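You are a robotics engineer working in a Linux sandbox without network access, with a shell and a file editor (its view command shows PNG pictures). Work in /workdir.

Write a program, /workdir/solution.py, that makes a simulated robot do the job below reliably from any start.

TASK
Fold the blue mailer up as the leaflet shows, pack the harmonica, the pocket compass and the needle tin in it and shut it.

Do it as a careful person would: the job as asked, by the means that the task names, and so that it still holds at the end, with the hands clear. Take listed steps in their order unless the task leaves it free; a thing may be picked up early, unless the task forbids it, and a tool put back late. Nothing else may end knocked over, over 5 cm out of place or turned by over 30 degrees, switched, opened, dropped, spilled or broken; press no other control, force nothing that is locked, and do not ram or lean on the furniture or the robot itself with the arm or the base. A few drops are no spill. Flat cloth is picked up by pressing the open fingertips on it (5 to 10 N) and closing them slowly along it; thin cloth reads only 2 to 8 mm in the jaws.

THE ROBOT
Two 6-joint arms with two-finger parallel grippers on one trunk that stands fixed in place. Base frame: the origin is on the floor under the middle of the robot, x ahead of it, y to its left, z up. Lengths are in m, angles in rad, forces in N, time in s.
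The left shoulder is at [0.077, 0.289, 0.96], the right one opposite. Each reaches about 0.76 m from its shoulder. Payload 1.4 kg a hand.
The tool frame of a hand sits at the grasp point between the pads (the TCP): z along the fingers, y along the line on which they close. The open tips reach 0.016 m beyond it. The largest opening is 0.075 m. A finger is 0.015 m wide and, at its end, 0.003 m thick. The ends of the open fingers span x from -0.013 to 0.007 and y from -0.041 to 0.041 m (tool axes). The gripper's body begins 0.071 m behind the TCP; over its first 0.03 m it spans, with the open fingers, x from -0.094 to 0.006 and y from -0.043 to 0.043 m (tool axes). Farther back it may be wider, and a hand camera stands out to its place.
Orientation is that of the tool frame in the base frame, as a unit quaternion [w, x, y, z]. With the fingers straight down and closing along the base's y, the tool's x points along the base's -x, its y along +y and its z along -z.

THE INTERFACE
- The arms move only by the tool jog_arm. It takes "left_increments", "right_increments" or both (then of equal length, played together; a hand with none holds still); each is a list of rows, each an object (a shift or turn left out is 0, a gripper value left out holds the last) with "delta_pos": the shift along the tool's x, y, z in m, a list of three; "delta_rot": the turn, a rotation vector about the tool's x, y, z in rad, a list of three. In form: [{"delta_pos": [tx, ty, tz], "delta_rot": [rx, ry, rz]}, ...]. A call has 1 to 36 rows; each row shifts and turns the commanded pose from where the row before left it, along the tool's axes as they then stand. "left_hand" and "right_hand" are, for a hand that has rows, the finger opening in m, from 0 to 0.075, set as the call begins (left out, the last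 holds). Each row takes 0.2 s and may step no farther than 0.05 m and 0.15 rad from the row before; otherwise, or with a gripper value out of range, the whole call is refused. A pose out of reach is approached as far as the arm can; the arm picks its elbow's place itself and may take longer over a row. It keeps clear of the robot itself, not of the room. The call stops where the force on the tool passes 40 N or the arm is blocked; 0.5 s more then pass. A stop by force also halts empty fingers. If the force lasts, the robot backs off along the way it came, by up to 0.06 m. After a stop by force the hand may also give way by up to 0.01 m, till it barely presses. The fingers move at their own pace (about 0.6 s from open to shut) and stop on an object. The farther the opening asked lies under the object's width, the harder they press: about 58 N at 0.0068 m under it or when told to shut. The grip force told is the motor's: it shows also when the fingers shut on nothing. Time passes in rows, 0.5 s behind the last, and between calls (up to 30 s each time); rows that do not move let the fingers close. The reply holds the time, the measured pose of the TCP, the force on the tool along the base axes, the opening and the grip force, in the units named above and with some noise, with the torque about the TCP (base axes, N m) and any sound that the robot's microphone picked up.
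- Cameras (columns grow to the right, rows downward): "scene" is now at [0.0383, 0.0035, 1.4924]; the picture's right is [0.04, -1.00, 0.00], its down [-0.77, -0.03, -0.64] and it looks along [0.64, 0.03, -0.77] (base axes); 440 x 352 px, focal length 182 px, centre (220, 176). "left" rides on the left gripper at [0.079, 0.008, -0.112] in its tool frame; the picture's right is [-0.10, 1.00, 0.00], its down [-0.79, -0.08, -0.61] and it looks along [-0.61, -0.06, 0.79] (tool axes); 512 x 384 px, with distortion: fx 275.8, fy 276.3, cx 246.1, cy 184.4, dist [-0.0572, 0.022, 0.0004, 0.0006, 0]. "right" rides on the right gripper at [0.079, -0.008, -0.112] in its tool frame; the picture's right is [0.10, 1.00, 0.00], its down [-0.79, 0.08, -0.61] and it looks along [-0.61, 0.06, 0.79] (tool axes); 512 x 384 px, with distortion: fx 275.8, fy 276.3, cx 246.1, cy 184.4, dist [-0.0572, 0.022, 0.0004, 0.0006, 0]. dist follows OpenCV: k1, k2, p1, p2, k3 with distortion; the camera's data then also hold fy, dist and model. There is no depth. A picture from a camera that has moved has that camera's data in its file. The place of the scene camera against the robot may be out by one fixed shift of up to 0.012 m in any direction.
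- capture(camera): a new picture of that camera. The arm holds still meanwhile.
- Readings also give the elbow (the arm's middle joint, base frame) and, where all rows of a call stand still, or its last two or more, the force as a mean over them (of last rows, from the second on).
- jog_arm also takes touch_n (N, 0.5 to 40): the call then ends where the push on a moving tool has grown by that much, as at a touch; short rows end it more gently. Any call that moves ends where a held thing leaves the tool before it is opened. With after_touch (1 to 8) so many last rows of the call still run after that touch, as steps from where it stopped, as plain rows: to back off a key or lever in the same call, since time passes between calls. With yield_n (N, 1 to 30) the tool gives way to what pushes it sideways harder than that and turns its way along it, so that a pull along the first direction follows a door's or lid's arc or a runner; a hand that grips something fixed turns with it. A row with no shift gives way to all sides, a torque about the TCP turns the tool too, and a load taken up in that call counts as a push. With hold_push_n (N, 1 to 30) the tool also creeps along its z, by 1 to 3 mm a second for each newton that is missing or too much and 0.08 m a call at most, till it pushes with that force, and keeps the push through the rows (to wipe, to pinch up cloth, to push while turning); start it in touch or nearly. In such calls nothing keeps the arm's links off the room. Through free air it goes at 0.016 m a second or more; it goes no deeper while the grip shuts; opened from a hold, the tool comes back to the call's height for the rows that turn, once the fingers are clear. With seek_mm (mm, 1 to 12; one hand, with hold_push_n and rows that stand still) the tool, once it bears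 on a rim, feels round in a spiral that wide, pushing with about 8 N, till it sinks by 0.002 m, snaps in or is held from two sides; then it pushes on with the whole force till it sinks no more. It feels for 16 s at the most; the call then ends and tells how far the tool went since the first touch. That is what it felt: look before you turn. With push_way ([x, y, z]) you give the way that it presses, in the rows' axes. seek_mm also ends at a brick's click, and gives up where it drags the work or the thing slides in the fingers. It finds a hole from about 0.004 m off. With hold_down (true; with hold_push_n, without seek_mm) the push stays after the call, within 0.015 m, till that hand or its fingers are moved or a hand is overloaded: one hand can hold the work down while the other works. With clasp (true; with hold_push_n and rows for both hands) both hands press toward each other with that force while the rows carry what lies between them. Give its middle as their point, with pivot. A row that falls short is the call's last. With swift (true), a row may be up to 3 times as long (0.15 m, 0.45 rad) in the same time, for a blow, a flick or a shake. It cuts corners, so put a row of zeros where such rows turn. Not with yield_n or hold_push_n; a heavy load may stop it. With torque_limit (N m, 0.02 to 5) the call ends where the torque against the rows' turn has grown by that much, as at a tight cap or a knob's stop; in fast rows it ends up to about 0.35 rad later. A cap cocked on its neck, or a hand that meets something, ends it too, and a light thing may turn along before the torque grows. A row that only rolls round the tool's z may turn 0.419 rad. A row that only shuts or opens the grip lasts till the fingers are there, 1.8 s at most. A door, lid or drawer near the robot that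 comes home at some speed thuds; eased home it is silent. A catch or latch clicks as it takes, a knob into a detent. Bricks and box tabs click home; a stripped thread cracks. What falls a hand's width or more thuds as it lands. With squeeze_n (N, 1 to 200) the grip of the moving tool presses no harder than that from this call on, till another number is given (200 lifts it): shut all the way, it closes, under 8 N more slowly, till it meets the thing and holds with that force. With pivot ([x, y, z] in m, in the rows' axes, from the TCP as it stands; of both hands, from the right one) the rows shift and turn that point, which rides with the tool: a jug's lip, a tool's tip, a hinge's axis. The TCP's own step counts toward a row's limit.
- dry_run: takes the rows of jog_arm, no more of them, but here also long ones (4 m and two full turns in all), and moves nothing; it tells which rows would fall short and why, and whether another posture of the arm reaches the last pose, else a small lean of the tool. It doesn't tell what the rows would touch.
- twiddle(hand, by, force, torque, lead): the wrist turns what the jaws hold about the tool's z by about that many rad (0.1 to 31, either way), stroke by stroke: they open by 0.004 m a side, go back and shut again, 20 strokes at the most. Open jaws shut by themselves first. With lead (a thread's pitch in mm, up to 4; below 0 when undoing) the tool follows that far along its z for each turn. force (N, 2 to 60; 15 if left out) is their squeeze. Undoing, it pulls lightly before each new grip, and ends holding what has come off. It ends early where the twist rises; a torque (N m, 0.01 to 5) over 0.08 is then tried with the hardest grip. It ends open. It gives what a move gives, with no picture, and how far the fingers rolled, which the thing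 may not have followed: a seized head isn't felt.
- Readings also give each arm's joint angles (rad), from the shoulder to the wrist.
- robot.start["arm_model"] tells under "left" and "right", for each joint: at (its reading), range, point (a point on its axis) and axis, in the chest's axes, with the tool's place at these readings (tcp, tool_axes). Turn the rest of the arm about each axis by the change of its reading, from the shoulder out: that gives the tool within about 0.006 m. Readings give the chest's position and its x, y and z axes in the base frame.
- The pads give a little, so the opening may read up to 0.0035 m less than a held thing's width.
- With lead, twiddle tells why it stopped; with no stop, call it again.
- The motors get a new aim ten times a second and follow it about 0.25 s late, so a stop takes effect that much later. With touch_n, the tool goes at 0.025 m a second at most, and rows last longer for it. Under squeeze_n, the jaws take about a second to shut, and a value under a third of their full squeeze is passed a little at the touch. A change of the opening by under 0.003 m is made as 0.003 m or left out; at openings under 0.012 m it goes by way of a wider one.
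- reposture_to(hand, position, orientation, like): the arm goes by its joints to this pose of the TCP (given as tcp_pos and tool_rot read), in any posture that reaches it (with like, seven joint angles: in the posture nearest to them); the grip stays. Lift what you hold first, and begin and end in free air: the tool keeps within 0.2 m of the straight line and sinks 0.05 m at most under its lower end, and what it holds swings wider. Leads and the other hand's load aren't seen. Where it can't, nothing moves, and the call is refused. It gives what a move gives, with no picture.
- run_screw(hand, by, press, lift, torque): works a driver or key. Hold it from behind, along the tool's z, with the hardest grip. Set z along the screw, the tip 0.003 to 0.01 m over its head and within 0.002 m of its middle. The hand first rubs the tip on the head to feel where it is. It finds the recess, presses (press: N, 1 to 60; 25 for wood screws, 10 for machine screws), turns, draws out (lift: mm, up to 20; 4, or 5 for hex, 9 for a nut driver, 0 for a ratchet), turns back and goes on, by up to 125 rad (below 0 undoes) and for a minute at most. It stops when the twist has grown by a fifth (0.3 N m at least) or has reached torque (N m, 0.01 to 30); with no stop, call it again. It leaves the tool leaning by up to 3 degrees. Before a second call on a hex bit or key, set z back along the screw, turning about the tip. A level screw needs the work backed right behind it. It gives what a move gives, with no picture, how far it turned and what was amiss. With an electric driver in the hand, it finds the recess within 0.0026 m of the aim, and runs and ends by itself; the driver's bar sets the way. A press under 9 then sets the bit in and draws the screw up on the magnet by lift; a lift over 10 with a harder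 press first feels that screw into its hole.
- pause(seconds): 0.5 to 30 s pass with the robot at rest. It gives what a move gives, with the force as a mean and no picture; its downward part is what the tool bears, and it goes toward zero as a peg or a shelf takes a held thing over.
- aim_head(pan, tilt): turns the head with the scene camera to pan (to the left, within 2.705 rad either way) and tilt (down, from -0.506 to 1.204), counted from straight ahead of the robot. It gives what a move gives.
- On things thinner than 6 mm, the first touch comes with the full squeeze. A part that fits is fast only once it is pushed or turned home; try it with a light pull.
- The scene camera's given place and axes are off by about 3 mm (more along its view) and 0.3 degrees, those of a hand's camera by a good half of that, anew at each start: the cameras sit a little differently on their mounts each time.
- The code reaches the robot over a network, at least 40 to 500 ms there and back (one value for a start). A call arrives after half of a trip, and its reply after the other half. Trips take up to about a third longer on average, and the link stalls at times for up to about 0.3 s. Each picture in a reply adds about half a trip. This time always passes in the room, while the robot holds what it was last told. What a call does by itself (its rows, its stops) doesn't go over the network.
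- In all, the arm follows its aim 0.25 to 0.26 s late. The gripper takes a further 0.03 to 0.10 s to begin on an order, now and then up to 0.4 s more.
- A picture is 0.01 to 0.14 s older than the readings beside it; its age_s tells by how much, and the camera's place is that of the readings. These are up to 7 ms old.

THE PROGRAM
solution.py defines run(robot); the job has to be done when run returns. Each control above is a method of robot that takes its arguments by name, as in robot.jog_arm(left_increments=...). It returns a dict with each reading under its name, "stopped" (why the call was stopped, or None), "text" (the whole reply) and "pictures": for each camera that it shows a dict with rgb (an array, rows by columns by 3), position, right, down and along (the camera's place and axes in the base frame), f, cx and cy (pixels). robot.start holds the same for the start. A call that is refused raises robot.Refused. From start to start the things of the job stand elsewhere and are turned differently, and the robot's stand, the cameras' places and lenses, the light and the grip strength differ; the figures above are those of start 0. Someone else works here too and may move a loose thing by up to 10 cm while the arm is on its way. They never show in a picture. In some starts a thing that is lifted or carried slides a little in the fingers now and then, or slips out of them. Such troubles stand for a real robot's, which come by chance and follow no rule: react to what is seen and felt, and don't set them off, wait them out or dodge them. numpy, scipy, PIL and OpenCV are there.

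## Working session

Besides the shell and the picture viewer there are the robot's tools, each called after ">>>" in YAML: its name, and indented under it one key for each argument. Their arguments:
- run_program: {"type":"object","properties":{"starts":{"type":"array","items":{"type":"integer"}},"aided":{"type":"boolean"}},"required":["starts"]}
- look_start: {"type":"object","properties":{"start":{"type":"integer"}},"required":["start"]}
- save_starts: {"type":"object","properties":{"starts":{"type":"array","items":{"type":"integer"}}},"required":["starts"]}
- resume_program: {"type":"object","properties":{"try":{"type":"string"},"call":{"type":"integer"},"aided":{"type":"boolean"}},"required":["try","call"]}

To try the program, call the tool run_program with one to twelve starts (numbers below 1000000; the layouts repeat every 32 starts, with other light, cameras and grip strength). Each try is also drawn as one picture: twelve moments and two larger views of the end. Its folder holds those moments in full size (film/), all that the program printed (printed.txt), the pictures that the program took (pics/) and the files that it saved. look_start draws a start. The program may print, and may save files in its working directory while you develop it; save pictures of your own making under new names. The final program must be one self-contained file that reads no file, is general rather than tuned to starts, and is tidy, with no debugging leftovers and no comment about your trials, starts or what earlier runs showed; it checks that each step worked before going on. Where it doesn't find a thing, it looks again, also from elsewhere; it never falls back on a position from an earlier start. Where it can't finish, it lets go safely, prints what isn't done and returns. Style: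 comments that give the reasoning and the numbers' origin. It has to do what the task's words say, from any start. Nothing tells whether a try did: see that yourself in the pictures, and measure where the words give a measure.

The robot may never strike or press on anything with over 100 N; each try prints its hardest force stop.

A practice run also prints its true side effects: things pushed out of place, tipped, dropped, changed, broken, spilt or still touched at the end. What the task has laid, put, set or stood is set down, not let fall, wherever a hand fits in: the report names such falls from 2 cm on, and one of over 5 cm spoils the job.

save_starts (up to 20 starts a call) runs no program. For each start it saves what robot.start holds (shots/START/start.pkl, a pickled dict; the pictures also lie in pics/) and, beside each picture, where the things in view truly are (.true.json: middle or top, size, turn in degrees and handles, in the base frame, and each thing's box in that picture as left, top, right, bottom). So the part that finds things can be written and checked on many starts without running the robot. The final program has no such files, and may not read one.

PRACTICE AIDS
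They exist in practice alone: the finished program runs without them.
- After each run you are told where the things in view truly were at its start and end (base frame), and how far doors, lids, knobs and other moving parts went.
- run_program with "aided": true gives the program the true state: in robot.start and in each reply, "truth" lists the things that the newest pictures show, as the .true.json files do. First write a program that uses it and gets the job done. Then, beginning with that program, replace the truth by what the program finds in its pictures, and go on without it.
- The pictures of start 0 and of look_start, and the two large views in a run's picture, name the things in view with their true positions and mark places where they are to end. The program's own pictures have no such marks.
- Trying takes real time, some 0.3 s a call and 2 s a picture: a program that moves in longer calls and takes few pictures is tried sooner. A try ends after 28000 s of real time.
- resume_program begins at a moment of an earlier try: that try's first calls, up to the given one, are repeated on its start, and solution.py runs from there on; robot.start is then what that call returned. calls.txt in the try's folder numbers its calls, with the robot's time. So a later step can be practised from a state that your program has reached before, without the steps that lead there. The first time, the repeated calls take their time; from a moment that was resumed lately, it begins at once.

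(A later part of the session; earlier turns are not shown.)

>>> resume_program:
  try: "runs/025_start24"
  call: 123
  aided: true

```text
start 24: the program ran to its end; ended at 264 s after 68 calls; force stops 1, the hardest at 40 N; side effects: none; picture: runs/028_start24/film.png
truly, at the start (base frame, m): blue mailer middle [0.516, 0.025, 0.741], turned 5.0 degrees; harmonica middle [0.409, -0.269, 0.748], turned -166.0 degrees; blue mailer inside top [0.515, 0.029, 0.743], turned 5.0 degrees; pocket compass middle [0.431, -0.373, 0.748], turned -74.0 degrees; needle tin middle [0.592, 0.411, 0.748], turned -175.0 degrees; blue mailer left front ear middle [0.416, -0.067, 0.741], turned to -0.0 degrees (shut 90.0, open 0.0); blue mailer left inner wall middle [0.328, 0.007, 0.741], turned to -0.0 degrees (shut 90.0, open 0.0); blue mailer left wall top middle [0.362, 0.01, 0.741], turned to -0.0 degrees (shut 90.0, open 0.0); blue mailer left outer wall middle [0.396, 0.013, 0.741], turned to -0.0 degrees (shut 90.0, open 0.0); blue mailer front wall middle [0.524, -0.058, 0.741], turned to 0.0 degrees (shut 90.0, open 0.0); blue mailer left back ear middle [0.401, 0.096, 0.741], turned to 0.0 degrees (shut 90.0, open 0.0); blue mailer left lid wing middle [0.401, 0.179, 0.741], turned to 0.0 degrees (shut 90.0, open 0.0); blue mailer back wall middle [0.508, 0.107, 0.741], turned to -0.0 degrees (shut 90.0, open 0.0); blue mailer lid middle [0.5, 0.188, 0.741], turned to -0.0 degrees (shut 90.0, open 0.0); blue mailer right front ear middle [0.63, -0.047, 0.741], turned to -0.0 degrees (shut 90.0, open 0.0); blue mailer tuck flap middle [0.493, 0.266, 0.741], turned to -0.0 degrees (shut 90.0, open 0.0)
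truly, at the end (base frame, m): blue mailer middle [0.413, -0.059, 0.741], turned 4.0 degrees; harmonica middle [0.409, -0.269, 0.748], turned -166.0 degrees; blue mailer inside top [0.413, -0.055, 0.743], turned 4.0 degrees; pocket compass middle [0.431, -0.373, 0.748], turned -74.0 degrees; needle tin middle [0.592, 0.411, 0.748], turned -175.0 degrees; blue mailer back wall middle [0.408, 0.022, 0.751], turned to 18.3 degrees (shut 90.0, open 0.0); blue mailer tuck flap middle [0.401, 0.131, 0.86], turned to 14.8 degrees (shut 90.0, open 0.0); blue mailer front wall middle [0.419, -0.141, 0.746], turned to 8.1 degrees (shut 90.0, open 0.0); blue mailer right outer wall middle [0.533, -0.051, 0.742], turned to 0.6 degrees (shut 90.0, open 0.0); blue mailer right back ear middle [0.516, 0.028, 0.751], turned to 0.3 degrees (shut 90.0, open 0.0); blue mailer left outer wall middle [0.294, -0.067, 0.742], turned to 0.0 degrees (shut 90.0, open 0.0); blue mailer right front ear middle [0.526, -0.133, 0.746], turned to 0.7 degrees (shut 90.0, open 0.0); blue mailer lid middle [0.404, 0.085, 0.798], turned to 29.7 degrees (shut 90.0, open 0.0); blue mailer left back ear middle [0.301, 0.014, 0.751], turned to 0.3 degrees (shut 90.0, open 0.0); blue mailer right wall top middle [0.568, -0.049, 0.742], turned to -0.0 degrees (shut 90.0, open 0.0); blue mailer left front ear middle [0.311, -0.147, 0.746], turned to 0.0 degrees (shut 90.0, open 0.0)
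truly, parts that move: blue mailer left front ear turns from 90 (shut) to 0 (open) degrees: -0 at the start, -0 to -0 on the way, 0 at the end; blue mailer left inner wall turns from 90 (shut) to 0 (open) degrees: -0 at the start, -0 to -0 on the way, -0 at the end; blue mailer left wall top turns from 90 (shut) to 0 (open) degrees: -0 at the start, -0 to -0 on the way, -0 at the end; blue mailer left outer wall turns from 90 (shut) to 0 (open) degrees: -0 at the start, -0 to 0.9 on the way, 0 at the end; blue mailer front wall turns from 90 (shut) to 0 (open) degrees: 0 at the start, 0 to 8.3 on the way, 8.1 at the end; blue mailer left back ear turns from 90 (shut) to 0 (open) degrees: 0 at the start, 0 to 0.3 on the way, 0.3 at the end; blue mailer left lid wing turns from 90 (shut) to 0 (open) degrees: 0 at the start, 0 to 0.2 on the way, 0.2 at the end; blue mailer back wall turns from 90 (shut) to 0 (open) degrees: -0 at the start, -0.1 to 43.5 on the way, 18.3 at the end
   >> 200.6 stopped in row 1 (right hand): the force on the tool passed its limit at 40 N (the readings are from after the stop); the commanded pose is now the measured one
[15, 0, 33] bw=8.0 l=8.4 tf=28.7  push [ 1.7 -0.   0.3] -0.03 lag [ 1.4  0.3 -0.6]
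[30, 0, 30] bw=12.5 l=10.7 tf=30.3  push [0.3 0.  0.2] -0.10 lag [-2.2 -1.6  0.9]
[45, -15, 30] bw=15.0 l=12.0 tf=26.8  push [-1.1  0.   0.7] 0.16 lag [-5.2 -0.8  1.2]
[60, -30, 30] bw=24.3 l=13.3 tf=18.8  push [-3.9  0.  -2. ] 0.43 lag [-3.2 -0.3 -0.9]
[80, -50, 30] bw=34.7 l=10.9 tf=12.4  push [-1.7  0.  -2.6] 0.92 lag [ 2.  -1.5 -1.2]
[100, -70, 30] bw=37.1 l=8.6 tf=12.7  push [-1.4  0.   1.3] 0.29 lag [ 3.2 -2.3  2.2]
[115, -80, 30] bw=41.3 l=8.3 tf=14.9  push [-0.7  0.   0.5] 0.14 lag [ 2.1 -2.8 -0.6]
[130, -90, 30] bw=41.4 l=9.7 tf=19.3  push [-1.6  0.  -0.5] 0.03 lag [-0.5 -3.1 -1.5]
[140, -95, 30] bw=39.4 l=14.2 tf=24.0  push [-4.8  0.  -4.6] 0.15 lag [-7.9 -3.3 -3.1]
[150, -100, 30] bw=17.4 l=58.7 tf=7.0  push [-4.7  0.  -4.2] 0.21 lag [ 0.4 -2.8  1.4]
[120, -77, 27] bw=29.6 l=29.3 tf=7.3  push [1.  0.  2.9] 0.03 lag [ 5.9 -2.4  0.7]
[90, -55, 25] bw=25.9 l=20.1 tf=6.5  push [3.4 0.  3.4] 0.20 lag [ 1.4 -1.8 -1.5]
   est 419.1 -26.2 93.8 fw=8.1 bw=18.3 l=29.7 tf=14.8 
   tru 413 -59 94 fw=8.1 bw=18.3 l=29.7 tf=14.8
```

```bash
cd /workdir && wc -l dev/*.py && cat mk.sh && cat dev/a_base.py dev/b_arm.py
```

```text
  126 dev/a_base.py
  244 dev/b_arm.py
   99 dev/c_box.py
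  264 dev/d_see.py
   18 dev/e1.py
    7 dev/e2.py
   13 dev/e3.py
   29 dev/e4.py
   44 dev/log.py
  228 dev/m_job.py
   38 dev/x_util.py
 1110 total
#!/bin/bash
# usage: mk.sh experiment [state file]
cd /workdir; (cat dev/[a-w]_*.py dev/x_util.py dev/$1.py; echo "RESUME = '$(cat ${2:-/dev/null})'"; cat dev/log.py) > solution.py; python3 -m py_compile solution.py; [ -n "$2" ] && echo "resume $(dirname $2) call $(cut -d' ' -f1 $2)"
import copy

import numpy as np
import cv2
from scipy.ndimage import map_coordinates
from scipy.spatial.transform import Rotation

MM = 0.001
DEG = np.pi / 180
UP = np.array([0.0, 0.0, 1.0])
DOWN = np.diag([-1.0, 1.0, -1.0])   # fingers down, the hand's camera toward the robot
TABLE = 0.74


class Trouble(Exception):
    """A step has failed in a way that the program can't mend."""


def turn(axis, angle):
    """Rotation matrix about a unit axis (Rodrigues)."""
    x, y, z = axis
    k = np.array([[0, -z, y], [z, 0, -x], [-y, x, 0]])
    return np.eye(3) + np.sin(angle) * k + (1 - np.cos(angle)) * k @ k


def rot_x(deg):
    return turn((1, 0, 0), deg * DEG)


def rot_y(deg):
    return turn((0, 1, 0), deg * DEG)


def rot_z(deg):
    return turn((0, 0, 1), deg * DEG)


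def rot_of(vec):
    angle = np.linalg.norm(vec)
    return turn(vec / angle, angle) if angle > 1e-12 else np.eye(3)


def vec_of(rot):
    if np.trace(rot) > 2.9999:
        return np.array([rot[2, 1] - rot[1, 2], rot[0, 2] - rot[2, 0], rot[1, 0] - rot[0, 1]]) / 2
    return cv2.Rodrigues(np.ascontiguousarray(rot))[0].ravel()


def rot_of_quat(q):
    return Rotation.from_quat([q[1], q[2], q[3], q[0]]).as_matrix()


def unit(v):
    v = np.asarray(v, float)
    return v / np.linalg.norm(v, axis=-1, keepdims=True)


def wrap(deg):
    return (deg + 180) % 360 - 180


def cross(a, b):
    return a[..., [1, 2, 0]] * b[..., [2, 0, 1]] - a[..., [2, 0, 1]] * b[..., [1, 2, 0]]


class Chain:
    """Kinematics of one arm from robot.start['arm_model']."""
    MOVING = [0, 1, 3, 4, 5, 6]   # the third of the seven listed joints has no range

    def __init__(self, start, hand):
        model = start['arm_model'][hand]
        chest = np.array(start['chest position'])
        self.at = np.array(model['at'])[self.MOVING]
        self.low, self.high = np.array(model['range'])[self.MOVING].T
        self.point = np.array(model['point'])[self.MOVING] + chest
        self.axis = unit(np.array(model['axis'])[self.MOVING])
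        self.tcp = np.array(model['tcp']) + chest
        self.rot = Rotation.from_matrix(np.array(model['tool_axes']).T).as_matrix()

    def corrected(self, error):
        """The same arm with its joints' zeros off by error[:6], its foot shifted by error[6:9] and tilted by the rest."""
        twin, tilt, foot = copy.copy(self), rot_of(error[9:]), self.point[0]
        twin.at = self.at - error[:6]
        twin.point, twin.tcp = ((p - foot) @ tilt.T + foot + error[6:9] for p in (self.point, self.tcp))
        twin.axis, twin.rot = self.axis @ tilt.T, tilt @ self.rot
        return twin

    def links(self, q):
        rot, shift, points, axes = np.eye(3), np.zeros(3), [], []
        for point, axis, angle in zip(self.point, self.axis, q - self.at):
            points.append(rot @ point + shift)
            axes.append(rot @ axis)
            step = turn(axis, angle)
            shift = shift + rot @ (point - step @ point)
            rot = rot @ step
        return rot @ self.tcp + shift, rot @ self.rot, np.array(points), np.array(axes)

    def pose(self, q):
        return self.links(q)[:2]

    def jacobian(self, q, tip=np.zeros(3)):
        """How a point of the tool shifts, and the tool turns, with each joint."""
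        pos, rot, points, axes = self.links(q)
        return np.vstack([cross(axes, pos + rot @ tip - points).T, axes.T])

    def solve(self, pos, rot, q, margin=0.0, rounds=30):
        """Joint angles for a pose, from q on, and the miss in m (a turn counts 0.2 m a rad)."""
        for _ in range(rounds):
            p, r, points, axes = self.links(q)
            miss = np.r_[pos - p, 0.2 * vec_of(rot @ r.T)]
            if np.linalg.norm(miss) < 5e-5:
                break
            jac = np.vstack([cross(axes, p - points).T, 0.2 * axes.T])
            step = np.linalg.solve(jac.T @ jac + 5e-5 * np.eye(6), jac.T @ miss)
            step *= min(1.0, 0.5 / np.abs(step).max())
            q = np.clip(q + step, self.low + margin, self.high - margin)
        return q, np.linalg.norm(miss)

    def posture(self, pos, rot, margin=0.0):
        """As solve, but from scratch: elbow up, the arm turned toward where the wrist has to be."""
        wrist = pos + rot @ np.array([-0.044, 0.0, -0.166]) - self.point[0]
        q = np.array([np.arctan2(wrist[1], wrist[0]) * self.axis[0, 2], 0.6, 1.7, 0.7, np.pi / 2, 0.0])
        _, r, _, axes = self.links(q)
        spin = vec_of(rot @ r.T)
        q[5] = np.clip(spin @ axes[5], self.low[5], self.high[5])
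        return self.solve(pos, rot, q, margin)


def hand_balls(opening, side):
    """The hand as balls (x, y, z, radius in m, tool axes): fingers, slide, motors, camera on its rod."""
    balls = []
    for y in (-1, 1):
        for x, z, r in ((1, 11, 3), (-2, 2, 5), (-12, -6, 4), (-2, -12, 7), (-24, -17, 6), (-4, -28, 9), (-20, -32, 9),
                        (-38, -33, 8), (-5, -48, 11), (-28, -50, 11), (-50, -50, 11), (-70, -54, 11), (-85, -58, 10)):
            balls.append((x, y * (opening / MM / 2 + r * 0.9), z, r))
        balls += [(x, 32 * y, -76, 15) for x in (-16, -44, -72)]
    balls += [(-12, 0, -76, 16), (-76, 0, -76, 16)] + [(-44, 0, z, 32) for z in (-95, -125, -155, -185)]
    balls += [(x, 6 * side, -122, 8) for x in (0, 20, 40, 60)] + [(89, 9 * side, -125, 23)]
    return np.array(balls) * MM


def room_between(a, b):
    return (np.linalg.norm(a[:, None, :3] - b[None, :, :3], axis=2) - a[:, None, 3] - b[None, :, 3]).min()


class Arm:
    """One arm: what it reads, what it was told, and how both differ from where it truly is."""
    STIFFNESS = np.array([80.0, 80.0, 80.0, 10.0, 10.0, 10.0])      # N m / rad
    FRICTION = np.array([0.25, 1.25, 0.7, 0.6, 0.6, 0.55]) * DEG
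    PLAY = np.array([0.13, 0.05, 0.0, 0.02, 0.05, 0.08]) * DEG

    def __init__(self, start, hand):
        self.hand = hand
        self.side = 1 if hand == 'left' else -1
        self.nominal = Chain(start, hand)
        self.correct(np.zeros(12))
        self.q_told = np.array(start[hand + '_joint angles'])[Chain.MOVING]
        self.read(start)
        self.band = np.array([-self.FRICTION, self.FRICTION])
        self.opening = self.gap
        self.anchor()

    def correct(self, error):
        self.error, self.chain = error, self.nominal.corrected(error)

    def angles(self, pos, rot, near):
        """The links' angles from a pose as read: each trails its motor by the gear's play."""
        q = self.nominal.solve(pos, rot, near, rounds=4)[0]
        return q - self.PLAY * np.tanh((self.q_told - q) / (0.1 * DEG))

    def read(self, reply):
        q = np.array(reply[self.hand + '_joint angles'])[Chain.MOVING]
        self.read_pos = np.array(reply[self.hand + '_tcp_pos'])
        self.read_rot = rot_of_quat(reply[self.hand + '_tool_rot'])
        self.q = self.angles(self.read_pos, self.read_rot, q)
        self.gap = reply[self.hand + '_finger_gap']
        self.force = np.array(reply[self.hand + '_ft_force'])
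        self.grip = reply[self.hand + '_gripper_force']

    def anchor(self):
        self.told = self.read_pos.copy(), self.read_rot.copy()
        self.q_aim = self.q_told = self.q.copy()
        self.lead = np.zeros(6)
        self.push = np.zeros(6)
        self.tip = np.zeros(3)

    def pose(self, q=None, tip=np.zeros(3)):
        pos, rot = self.chain.pose(self.q if q is None else q)
        return pos + rot @ tip, rot

    def lag(self):
        """Shift and turn that would take the working point from where it is to where it is aimed."""
        (pos, rot), (aim_pos, aim_rot) = self.pose(tip=self.tip), self.pose(self.q_aim, self.tip)
        return np.r_[aim_pos - pos, vec_of(aim_rot @ rot.T)]

    def lacking(self, *ways):
        """The further push along these ways (unit shifts or turns) that would make up the lag along them."""
        ways = np.array([np.r_[way, np.zeros(6 - len(way))] for way in ways])
        jac = ways @ self.chain.jacobian(self.q, self.tip)
        return np.linalg.solve(jac / self.STIFFNESS @ jac.T, ways @ self.lag())

    def balls(self, q=None, opening=None):
        """The hand, wrist and forearm as balls in the base frame."""
        pos, rot, points, _ = self.chain.links(self.q_aim if q is None else q)
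        hand = hand_balls(self.opening if opening is None else opening, self.side)
        hand[:, :3] = hand[:, :3] @ rot.T + pos
        links = [np.r_[points[4], 0.036], np.r_[points[3], 0.042]]
        links += [np.r_[points[3] + s * (points[2] - points[3]), 0.045] for s in (0.25, 0.5)]
        return np.vstack([hand, links])

    def posture(self, pos, rot, tip=np.zeros(3), near=None):
        """Joint readings that put a point of the tool at a true pose."""
        tcp = pos - rot @ tip
        q, miss = self.chain.posture(tcp, rot) if near is None else self.chain.solve(tcp, rot, near)
        if miss > 2 * MM:
            raise Trouble('the %s hand cannot reach %s (%.0f mm)' % (self.hand, np.round(pos, 3), miss / MM))
        return q

    def learn(self, before):
        """A joint that has just slid in free air rests at the edge of its friction: note how far that lags."""
        moved, lag = self.q - before, self.wanted() - self.q
        for j in np.nonzero(np.abs(moved) > 0.12 * DEG)[0]:
            self.band[int(moved[j] > 0), j] = lag[j]
        half = np.clip((self.band[1] - self.band[0]) / 2, 0.5 * self.FRICTION, 2 * self.FRICTION)
        self.band = self.band.mean(0) + np.array([-half, half])

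    def wanted(self):
        torque = self.chain.jacobian(self.q_aim, self.tip).T @ self.push
        return np.clip(self.q_aim + self.lead + torque / self.STIFFNESS, self.chain.low + 0.01, self.chain.high - 0.01)

    def row(self):
        self.q_told = self.wanted()
        pos, rot = self.nominal.pose(self.q_told)
        old_pos, old_rot = self.told
        shift, spin = old_rot.T @ (pos - old_pos), vec_of(old_rot.T @ rot)
        part = min(1.0, 0.049 / max(np.linalg.norm(shift), 1e-9), 0.148 / max(np.linalg.norm(spin), 1e-9))
        shift, spin = shift * part, spin * part
        self.told = old_pos + old_rot @ shift, old_rot @ rot_of(spin)
        return {'delta_pos': shift.tolist(), 'delta_rot': spin.tolist()}

    def step(self, q, push, tip):
        self.lead = np.clip(self.lead + 6 * (q - self.q_aim), *self.band)
        self.q_aim, self.push, self.tip = q, push, tip
        return self.row()


class Way:
    """A path for a point of the tool (mm, tool axes), with the push (N, N m) that it is to exert on the way."""

    def __init__(self, arm, tip=(0, 0, 0), speed=0.03):
        self.arm, self.speed = arm, speed
        self.tip = np.array(tip) * MM
        self.q, self.push = arm.q_aim, arm.push
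        self.pos, self.rot = arm.pose(self.q, self.tip)
        self.steps = []

    def to(self, pos=None, rot=None, push=None, speed=None, rows=1):
        pos = self.pos if pos is None else np.asarray(pos, float)
        rot = self.rot if rot is None else rot
        push = self.push if push is None else np.r_[push, np.zeros(6 - len(push))]
        speed = speed or self.speed
        spin = vec_of(self.rot.T @ rot)
        n = int(np.ceil(max(rows, np.linalg.norm(pos - self.pos) / speed, np.linalg.norm(spin) / min(0.11, 10 * speed))))
        for s in np.arange(1, n + 1) / n:
            self.q = self.arm.posture(self.pos + s * (pos - self.pos), self.rot @ rot_of(s * spin), self.tip, self.q)
            self.steps.append((self.q, self.push + s * (push - self.push), self.tip))
        self.pos, self.rot, self.push = pos, rot, push
        return self

    def by(self, shift, **more):
        return self.to(self.pos + shift, **more)

    def swing(self, pos, rot):
        """Through free air by the joints, which can't run into a joint's limit on the way."""
        q = self.arm.posture(pos, rot, self.tip)
        poses = [self.arm.pose(self.q + s * (q - self.q)) for s in np.linspace(0, 1, 7)]
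        pace = max(max(np.linalg.norm(b[0] - a[0]) / 0.035, np.linalg.norm(vec_of(a[1].T @ b[1])) / 0.115)
                   for a, b in zip(poses, poses[1:]))
        n = int(np.ceil(6 * pace + 1e-6))
        self.push = np.zeros(6)
        self.steps += [(self.q + s * (q - self.q), self.push, self.tip) for s in np.arange(1, n + 1) / n]
        self.q, self.pos, self.rot = q, np.asarray(pos, float), rot
        return self


class Body:
    def __init__(self, robot):
        self.robot = robot
        self.left, self.right = self.arms = Arm(robot.start, 'left'), Arm(robot.start, 'right')
        self.heard = ''

    def other(self, arm):
        return self.right if arm is self.left else self.left

    def send(self, rows, openings=None, **options):
        args = {arm.hand + '_increments': r for arm, r in rows.items()}
        for arm, opening in (openings or {}).items():
            args[arm.hand + '_hand'] = arm.opening = float(opening)
        reply = self.reply = self.robot.jog_arm(**args, **options)
        for arm in self.arms:
            arm.read(reply)
        for line in reply['text'].split('\n'):
            if not line.startswith(('t:', 'left_', 'right_', 'chest', 'head', 'left joints', 'right joints', 'stops so far')):
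                print('   >>', reply['t'], line)
        for arm in rows:
            off = np.linalg.norm(arm.told[0] - arm.read_pos) / MM, np.linalg.norm(vec_of(arm.told[1].T @ arm.read_rot)) / DEG
            if off[0] > 150 or off[1] > 22:
                print('   .. %s ahead %.0f mm %.0f deg' % (arm.hand, *off), np.round((arm.q_told - arm.q) / DEG))
        if 'out of reach' in reply['text']:
            raise Trouble('a row fell short')
        if reply['stopped']:
            for arm in rows:
                arm.anchor()
        return reply['stopped']

    def follow(self, *ways, openings=None, **options):
        count = max(len(way.steps) for way in ways)
        for first in range(0, count, 36):
            rows, least = {way.arm: [] for way in ways}, 1.0
            for i in range(first, min(first + 36, count)):
                for way in ways:
                    rows[way.arm].append(way.arm.step(*way.steps[min(i, len(way.steps) - 1)]))
                least = min(least, room_between(self.left.balls(), self.right.balls()))
            if least < 0.015:
                print('   !! hands near: %.0f mm' % (least / MM))
            if least < 0:
                raise Trouble('the hands would meet')
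            stopped = self.send(rows, openings, **options)
            openings = None
            if stopped:
                return stopped

    def rest(self, *arms, rows=1, opening=None, **options):
        openings = None if opening is None else {arm: opening for arm in arms}
        return self.send({arm: [arm.row() for _ in range(rows)] for arm in arms}, openings, **options)

    def catch_up(self, arm, *ways, within=0.8 * MM, rounds=8, gain=0.8, most=14.0):
        """In contact: push on along these ways until the working point is where it was aimed."""
        ways = [np.r_[way, np.zeros(6 - len(way))] for way in ways]
        for _ in range(rounds):
            if np.abs(np.array(ways) @ (arm.lag() * [1, 1, 1, 0.1, 0.1, 0.1])).max() < within:
                return True
            arm.push = arm.push + gain * arm.lacking(*ways) @ ways
            if np.abs(np.array(ways) @ arm.push).max() > most:
                break
            self.rest(arm, rows=2)
        return False

    def settle(self, *arms, within=1.0 * MM, rounds=4):
        """In free air: nudge each joint across its friction until the hand is where it was aimed."""
        self.rest(*arms)
        for _ in range(rounds):
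            before = {}
            for arm in arms:
                lag = arm.lag()
                if np.linalg.norm(lag[:3]) < within and np.linalg.norm(lag[3:]) < 1.2 * DEG:
                    continue
                miss, behind = arm.q_aim - arm.q, arm.wanted() - arm.q
                lever = np.linalg.norm(arm.chain.jacobian(arm.q, arm.tip)[:3], axis=0) + 0.03
                for j in np.nonzero(np.abs(miss) * lever > 0.4 * within)[0]:
                    way = int(miss[j] > 0)
                    if (behind[j] - arm.band[way, j]) * miss[j] > 0:
                        arm.band[way, j] = behind[j]
                    arm.lead[j] = arm.band[way, j]
                before[arm] = arm.q
            if not before:
                break
            self.rest(*before, rows=2)
            for arm, q in before.items():
                arm.learn(q)
```

```bash
cd /workdir && cat dev/c_box.py dev/m_job.py
```

```text
CARD = 3.0   # mm; the creases lie in the middle of this thickness


class Panel:
    """A piece of the blank as it lies flat (mm): its crease, the way from there outward, and its outline.

    The outline starts and ends on the crease. u runs from the front wall to the lid, v to the left, w up."""

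    def __init__(self, name, parent, outward, outline):
        self.name, self.parent = name, parent
        self.outline = np.c_[np.array(outline, float), np.zeros(len(outline))]
        self.outward = np.array([*outward, 0.0])
        self.axis = cross(self.outward, UP)
        self.hinge = (self.outline[0] + self.outline[-1]) / 2 + UP * CARD / 2


def blank_panels():
    def both_halves(half, mirror):
        return half + [(u * mirror[0], v * mirror[1]) for u, v in half[::-1]]

    def across_v(half):
        return both_halves(half, (1, -1))

    def across_u(half, side):
        return both_halves([(u, v * side) for u, v in half], (-1, 1))

    panels = [
        Panel('floor', None, (1, 0), across_v([(-51.5, 88.3), (51.5, 88.3)])),
        Panel('front wall', 'floor', (-1, 0), across_v([(-51.5, 85), (-114.3, 85), (-114.3, 11), (-105, 5)])),
        Panel('back wall', 'floor', (1, 0), across_v([(51.5, 85), (114.4, 85)])),
        Panel('lid', 'back wall', (1, 0), across_v([(114.4, 77), (214.1, 77)])),
        Panel('tuck flap', 'lid', (1, 0),
              across_v([(214.1, 72.4), (250.9, 72.4), (259.8, 69.9), (266.8, 63.9), (271.2, 54.5)]))]
    ear = [(54.5, 85), (54.5, 129), (57.5, 132.4), (96.7, 132.5), (111, 107.7), (112.5, 85)]
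    wing = [(116.5, 77), (117, 85), (124.7, 98.6), (135.3, 111.5), (148.6, 123.2), (160.7, 131.3), (189, 130.8), (207.9, 77)]
    for hand, side in (('left', 1), ('right', -1)):
        out = (0, side)
        panels += [
            Panel(hand + ' front ear', 'front wall', out, [(-u, v * side) for u, v in ear]),
            Panel(hand + ' back ear', 'back wall', out, [(u, v * side) for u, v in ear]),
            Panel(hand + ' outer wall', 'floor', out, across_u([(52.7, 88.3), (52.7, 151.3)], side)),
            Panel(hand + ' wall top', hand + ' outer wall', out, across_u([(48.8, 151.3), (48.8, 158.1)], side)),
            Panel(hand + ' inner wall', hand + ' wall top', out, across_u([(48.8, 158.1), (45.7, 219.6)], side)),
            Panel(hand + ' lid wing', 'lid', out, [(u, v * side) for u, v in wing])]
    return {panel.name: panel for panel in panels}


PANELS = blank_panels()
CREASES = list(PANELS)[1:]


def carries(crease, name):
    """Whether a panel moves when this crease folds."""
    return name is not None and (name == crease or carries(crease, PANELS[name].parent))


class Mailer:
    """Where the mailer's floor lies (m, degrees) and how far each crease is folded (degrees)."""

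    def __init__(self, x, y, yaw, folds=None):
        self.x, self.y, self.yaw = x, y, yaw
        self.folds = dict.fromkeys(CREASES, 0.0)
        self.folds.update(folds or {})

    def folded(self, folds):
        return Mailer(self.x, self.y, self.yaw, {**self.folds, **folds})

    def frame(self, name='floor'):
        """Turn and shift that take a panel from the flat drawing (in m) to the base frame."""
        panel = PANELS[name]
        if panel.parent is None:
            return rot_z(self.yaw), np.array([self.x, self.y, TABLE])
        rot, shift = self.frame(panel.parent)
        fold = turn(panel.axis, self.folds[name] * DEG)
        return rot @ fold, shift + rot @ (panel.hinge - fold @ panel.hinge) * MM

    def point(self, flat, name='floor'):
        rot, shift = self.frame(name)
        return np.asarray(flat, float) * MM @ rot.T + shift

    def way(self, flat, name='floor'):
        return np.asarray(flat, float) @ self.frame(name)[0].T

    def local(self, point, name='floor'):
        rot, shift = self.frame(name)
        return (point - shift) @ rot / MM

    def room(self, balls, names=PANELS):
        """The least gap (m) between these balls and each of the panels."""
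        gaps = {}
        for name in names:
            local = self.local(balls[:, :3], name)
            outline = PANELS[name].outline[:, :2].astype(np.float32)
            beside = np.array([max(0.0, -cv2.pointPolygonTest(outline, (u, v), True)) for u, v, _ in local])
            above = np.maximum(np.abs(local[:, 2] - CARD / 2) - CARD / 2, 0)
            gaps[name] = (np.hypot(beside, above) * MM - balls[:, 3]).min()
        return gaps


class Job:
    def __init__(self, robot):
        self.robot = robot
        self.body = Body(robot)
        self.left, self.right = self.arms = self.body.arms
        self.eyes = {arm.hand: Camera(robot.start, arm.hand, arm) for arm in self.arms}
        self.head = Camera(robot.start, 'scene')
        self.box = None

    def look(self, arm=None):
        camera = self.eyes[arm.hand] if arm else self.head
        return View(camera, self.robot.capture(camera=camera.name)['pictures'][camera.name])

    def aside(self, *arms):
        self.body.follow(*(Way(arm).swing(np.array([0.30, 0.36 * arm.side, 0.97]), rot_z(-15 * arm.side) @ DOWN) for arm in arms))

    def survey(self):
        body = self.body
        self.aside(*self.arms)
        body.settle(*self.arms)
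        self.robot.aim_head(pan=0.0, tilt=1.05)
        views = [self.look()]
        box, share = search_flat(views[0], (0.43, 0.0), 0.3, np.arange(-180, 180, 4))
        prior = box.folded({})
        for reach in (4, 3, 2):
            mark_edges(views[0], box, reach)
            fit(box, views, doubts_of(0.02, 5), prior, reach / 4, slack=0)
        middle = box.point((45, 0, 0))
        for arm in self.arms:
            for x, y, z, yaw, pitch, lean in [(0.32, 0.14, 0.93, -35, 0, 0), (0.26, 0.05, 0.88, -15, 10, 0), (0.30, 0.0, 0.90, 0, 20, 25),
                                              (0.42, 0.16, 0.90, -80, 10, 0), (0.50, 0.14, 0.90, -110, 0, -20), (0.40, 0.14, 0.84, -90, 45, 0),
                                              (0.36, 0.20, 0.84, -60, 25, 0), (0.36, 0.0, 0.84, 0, 10, 45), (0.30, -0.05, 0.95, 20, 10, 30)]:
                rot = rot_x(-lean * arm.side) @ rot_z(yaw * arm.side) @ rot_y(-pitch) @ DOWN
                pos = np.array([x + (middle[0] - 0.47) / 2, y * arm.side + middle[1] / 2, z])
                try:
                    way = Way(arm).swing(pos, rot)
                except Trouble as e:
                    print(e)
                    continue
                body.follow(way)
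                body.settle(arm, within=3 * MM, rounds=1)
                views.append(self.look(arm))
                align(views[-1], box)
            self.aside(arm)
        calibrate(box, views)
        for arm in self.arms:
            tie_fingertips([view for view in views if view.camera.arm is arm])
        self.box = box
        return views

    # ---- looking at the mailer

    def measure(self, *arms, shift=4 * MM, yaw=2.0, creases=None, fold=0.5, reach=(8, 5, 3)):
        """Fit the mailer anew to pictures by these hands (None: the head)."""
        views, prior = [self.look(arm) for arm in arms], self.box.folded({})
        for pixels in reach:
            for view in views:
                mark_edges(view, self.box, pixels if view.camera.arm else max(2, pixels // 2))
            doubts = fit(self.box, views, doubts_of(shift, yaw, fold, creases), prior, pixels / 4)
        self.views = views
        return doubts

    def hand(self, arm, lean=0.0, pitch=0.0, spin=0.0):
        """A hand's orientation, square to the mailer: its wrist leans to its own side and pitches toward the robot."""
        square = (self.box.yaw + 45) % 90 - 45
        return rot_z(square) @ rot_x(-lean * arm.side) @ rot_y(-pitch) @ rot_z(-spin * arm.side) @ DOWN

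    def outreach(self, arm, point):
        """Fingers down with the camera toward the arm's foot, pitched as far as the reach needs."""
        away = point[:2] - arm.chain.point[0, :2]
        pitch = np.interp(np.linalg.norm(away), (0.40, 0.63), (5, 42))
        return rot_z(np.arctan2(away[1], away[0]) / DEG) @ rot_y(-pitch) @ DOWN

    # ---- sliding the flat blank

    def slide(self, goal):
        """One stroke: a fingertip of each hand presses on the blank and both carry it to the goal."""
        box, body = self.box, self.body
        stages = [Mailer(*(np.array([box.x, box.y, box.yaw]) * (1 - s) + s * np.array([goal.x, goal.y, goal.yaw])))
                  for s in np.linspace(0, 1, 5)]
        spots = np.array([(u, v, CARD) for u in range(-100, 251, 10) for v in range(-200, 201, 10)
                          if abs(v) <= (200 if abs(u) <= 30 else 110 if abs(u) <= 80 else 60)])
        tracks = np.array([stage.point(spots) for stage in stages])
        paths = {}
        for arm in self.arms:
            cost = np.linalg.norm(tracks[..., :2] - (0.40, 0.17 * arm.side), axis=2).max(0)
            cost += 5 * np.maximum(0.35 - tracks[..., 0].min(0), 0)
            paths[arm] = tracks[:, cost.argmin()]
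        tip = (4, 0, 14)
        body.follow(*(Way(arm, tip).swing(path[0] + 0.05 * UP, self.outreach(arm, path[0])).by(-0.042 * UP, speed=0.012)
                      for arm, path in paths.items()), openings=dict.fromkeys(self.arms, 0.0))
        body.follow(*(Way(arm, tip).to(path[0], speed=0.004).to(push=-7 * UP, rows=2) for arm, path in paths.items()))
        ways = [Way(arm, tip) for arm in paths]
        rows = int(max(np.linalg.norm(path[1] - path[0]) for path in paths.values()) / 0.008) + 1
        for way, path in zip(ways, paths.values()):
            way.to(push=-7 * UP + 4 * unit(path[1] - path[0]), rows=2)
            for before, point in zip(path, path[1:]):
                way.to(point, self.outreach(way.arm, point), push=-7 * UP + 4 * unit(point - before), rows=rows)
        body.follow(*ways)
        for arm in self.arms: show(arm, 'slid')
        lags = [arm.lag()[:3] * (1, 1, 0) for arm in self.arms]
        ways = [Way(arm, tip) for arm in self.arms]
        body.follow(*(way.by(-lag, push=-7 * UP, rows=2).to(push=np.zeros(3), rows=2).by(0.05 * UP, speed=0.012) for way, lag in zip(ways, lags)))
        self.box = goal

    def find_flat(self):
        view = self.look()
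        self.box, share = search_flat(view, (self.box.x, self.box.y), 0.1, self.box.yaw + np.arange(-30, 31, 3))
        self.measure(None, shift=0.02, yaw=5, fold=0)

    # ---- folding

    def hold(self, arm, spot, panel='floor', lean=35, pitch=10, force=22, brace=5):
        """Press the shut fingers on a panel that lies on the table, braced against the other hand's push."""
        point = self.box.point((*spot, CARD), panel)
        rot, tip = self.hand(arm, lean, pitch), (5, 3 * arm.side, 14)
        self.body.follow(Way(arm, tip).swing(point + 0.1 * UP, rot).to(point + 0.012 * UP, speed=0.02), openings={arm: 0})
        self.body.settle(arm, within=2 * MM, rounds=2)
        ahead = -arm.side * self.hand(arm)[:, 1]
        self.body.follow(Way(arm, tip).to(point, speed=0.005).to(push=-force * UP + brace * ahead, rows=4))

    def unhold(self, arm):
        lag = arm.lag()[:3] * (1, 1, 0)
        self.body.follow(Way(arm, arm.tip / MM).by(-lag, push=np.zeros(3), rows=3).by(0.1 * UP, speed=0.02))

    def arc(self, arm, tip, stations, chunk=3, extra=0.0):
        """Follow stations (point, orientation, way of yielding, push), making up for the lag after every few."""
        for first in range(0, len(stations), chunk):
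            way = Way(arm, tip)
            for point, rot, normal, push in stations[first:first + chunk]:
                way.to(point, rot, push=push + extra * normal)
            self.body.follow(way)
            lag = arm.lag()[:3]
            self.trace.append((lag @ normal / MM, extra))
            if np.linalg.norm(lag) > 0.022:
                return None
            extra += arm.lacking(normal)[0]
        return extra

    def lift(self, arm, name, spot, angle, moment, pitch=0.0, end_on=12.0, spring=21):
        """Raise a flat panel: a pad presses end-on against its cut edge and carries it up by friction."""
        body, panel = self.body, PANELS[name]
        gap, lean = 30, 8
        tip = (1, gap / 2 * arm.side, 14)
        spot = np.array([*spot, 0.0])
        radius = (spot - panel.hinge) @ panel.outward * MM
        body.follow(Way(arm, tip).swing(self.box.point(spot + 10 * panel.outward + 70 * UP, name), self.hand(arm, lean, pitch)),
                    openings={arm: gap * MM})
        body.settle(arm, within=3 * MM, rounds=1)
        self.measure(arm, shift=8 * MM, yaw=3)
        box, rot = self.box, self.hand(arm, lean, pitch)
        outward = box.way(panel.outward, name)
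        start = box.point(spot, name)
        body.follow(Way(arm, tip).to(start + 0.007 * (outward + UP), rot, speed=0.015))
        body.settle(arm, within=2 * MM, rounds=2)
        body.follow(Way(arm, tip).to(start + 0.005 * outward, push=-3 * UP, speed=0.004)
                    .to(start, push=-3 * UP - 5 * outward, rows=3).to(push=-3 * UP - end_on * outward, rows=3).to(push=-end_on * outward, rows=2))
        brief(arm, 'on edge', box)

        def station(fold, share):
            bent = box.folded({name: fold})
            along, normal = bent.way(panel.outward, name), bent.way(UP, name)
            return bent.point(spot, name), rot, normal, normal * share * moment / radius - end_on * along

        self.trace = []
        extra = self.arc(arm, tip, [station(fold, min(1, fold / spring)) for fold in np.arange(2, angle + 1, 2)])
        self.look(arm)
        brief(arm, 'lifted', box, short(name)); print(np.array(self.trace).T)
        # Back down along the elastic part, so that the flap doesn't snap.
        if extra is not None:
            self.arc(arm, tip, [station(angle - spring * s, 1 - s) for s in np.linspace(0.2, 1, 5)], 5)
        self.box = box.folded({name: angle - spring})
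        along = self.box.way(panel.outward, name)
        body.follow(Way(arm, tip).to(push=np.zeros(3), rows=3).by(0.025 * along, speed=0.01).by(0.03 * UP, speed=0.02))

    def grip_of(self, arm, box, name, spot, pitch=0.0):
        """The pose of a hand that takes a panel by its faces from its free edge."""
        along, normal = -box.way(PANELS[name].outward, name), box.way(UP, name)
        across = cross(normal, along)
        normal, across = (normal, across) if across[0] < 0 else (-normal, -across)
        return box.point((*spot, CARD / 2), name), np.array([across, normal, along]).T @ rot_y(-pitch)

    def pinch(self, arm, name, spot, pitch=0.0, opening=0.03, least=34):
        """Take a panel by its faces. One that stands lower than the hand can lean is scooped up by the lower finger."""
        body, box = self.body, self.box
        raised = box.folded({name: max(box.folds[name], least)})
        pos, rot = self.grip_of(arm, raised, name, spot, pitch)
        back = box.way(PANELS[name].outward, name)
        body.follow(Way(arm, (0, 0, 14)).swing(pos + 0.045 * back + 0.04 * UP, rot).to(pos + 0.035 * back, speed=0.015), openings={arm: opening})
        body.settle(arm, within=2 * MM, rounds=2)
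        body.follow(Way(arm, (0, 0, 14)).to(pos, speed=0.008))
        body.settle(arm, within=1.5 * MM, rounds=2)
        self.look(arm)
        body.rest(arm, rows=3, opening=0)
        self.box = raised
        self.held = name, raised.local(pos, name), raised.frame(name)[0].T @ rot

    def carry(self, arm, states, pivot, push=lambda box: np.zeros(3)):
        """Take the pinched panel through these states of the mailer; the push acts at a pivot on that panel."""
        name, spot, rot = self.held
        way = Way(arm, rot.T @ (np.array(pivot) - spot) + (0, 0, 14))
        for box in states:
            way.to(box.point(pivot, name), box.frame(name)[0] @ rot, push=push(box))
        self.body.follow(way)
        self.box = states[-1]

    def bend(self, arm, angle, moment, back=21):
        """Fold the pinched panel about its crease, which is pressed on the table."""
        name = self.held[0]
        panel, box = PANELS[name], self.box
        axis, start = box.way(panel.axis, name), box.folds[name]
        pivot = panel.hinge + panel.axis * ((self.held[1] - panel.hinge) @ panel.axis)
        self.carry(arm, [box.folded({name: a}) for a in np.linspace(start, angle, int(abs(angle - start) / 4) + 2)], pivot,
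                   lambda b: np.r_[-6 * UP, axis * moment * min(1, (b.folds[name] - start + 10) / 21)])
        show(arm, 'bent', box)
        self.body.catch_up(arm, np.r_[0, 0, 0, axis], most=0.6)
        self.look(arm); show(arm, 'bent ' + ang(short(name)), box)
        self.carry(arm, [box.folded({name: angle - a}) for a in np.linspace(0, back, 6)], pivot,
                   lambda b: np.r_[-6 * UP, axis * moment * (1 - (angle - b.folds[name]) / back)])

    def let_go(self, arm, opening=0.03):
        body = self.body
        body.follow(Way(arm, arm.tip / MM).by(-arm.lag()[:3], push=np.zeros(6), rows=2))
        body.rest(arm, rows=2, opening=opening)
        way = Way(arm)
        body.follow(way.by(-0.05 * way.rot[:, 2], speed=0.015))
```

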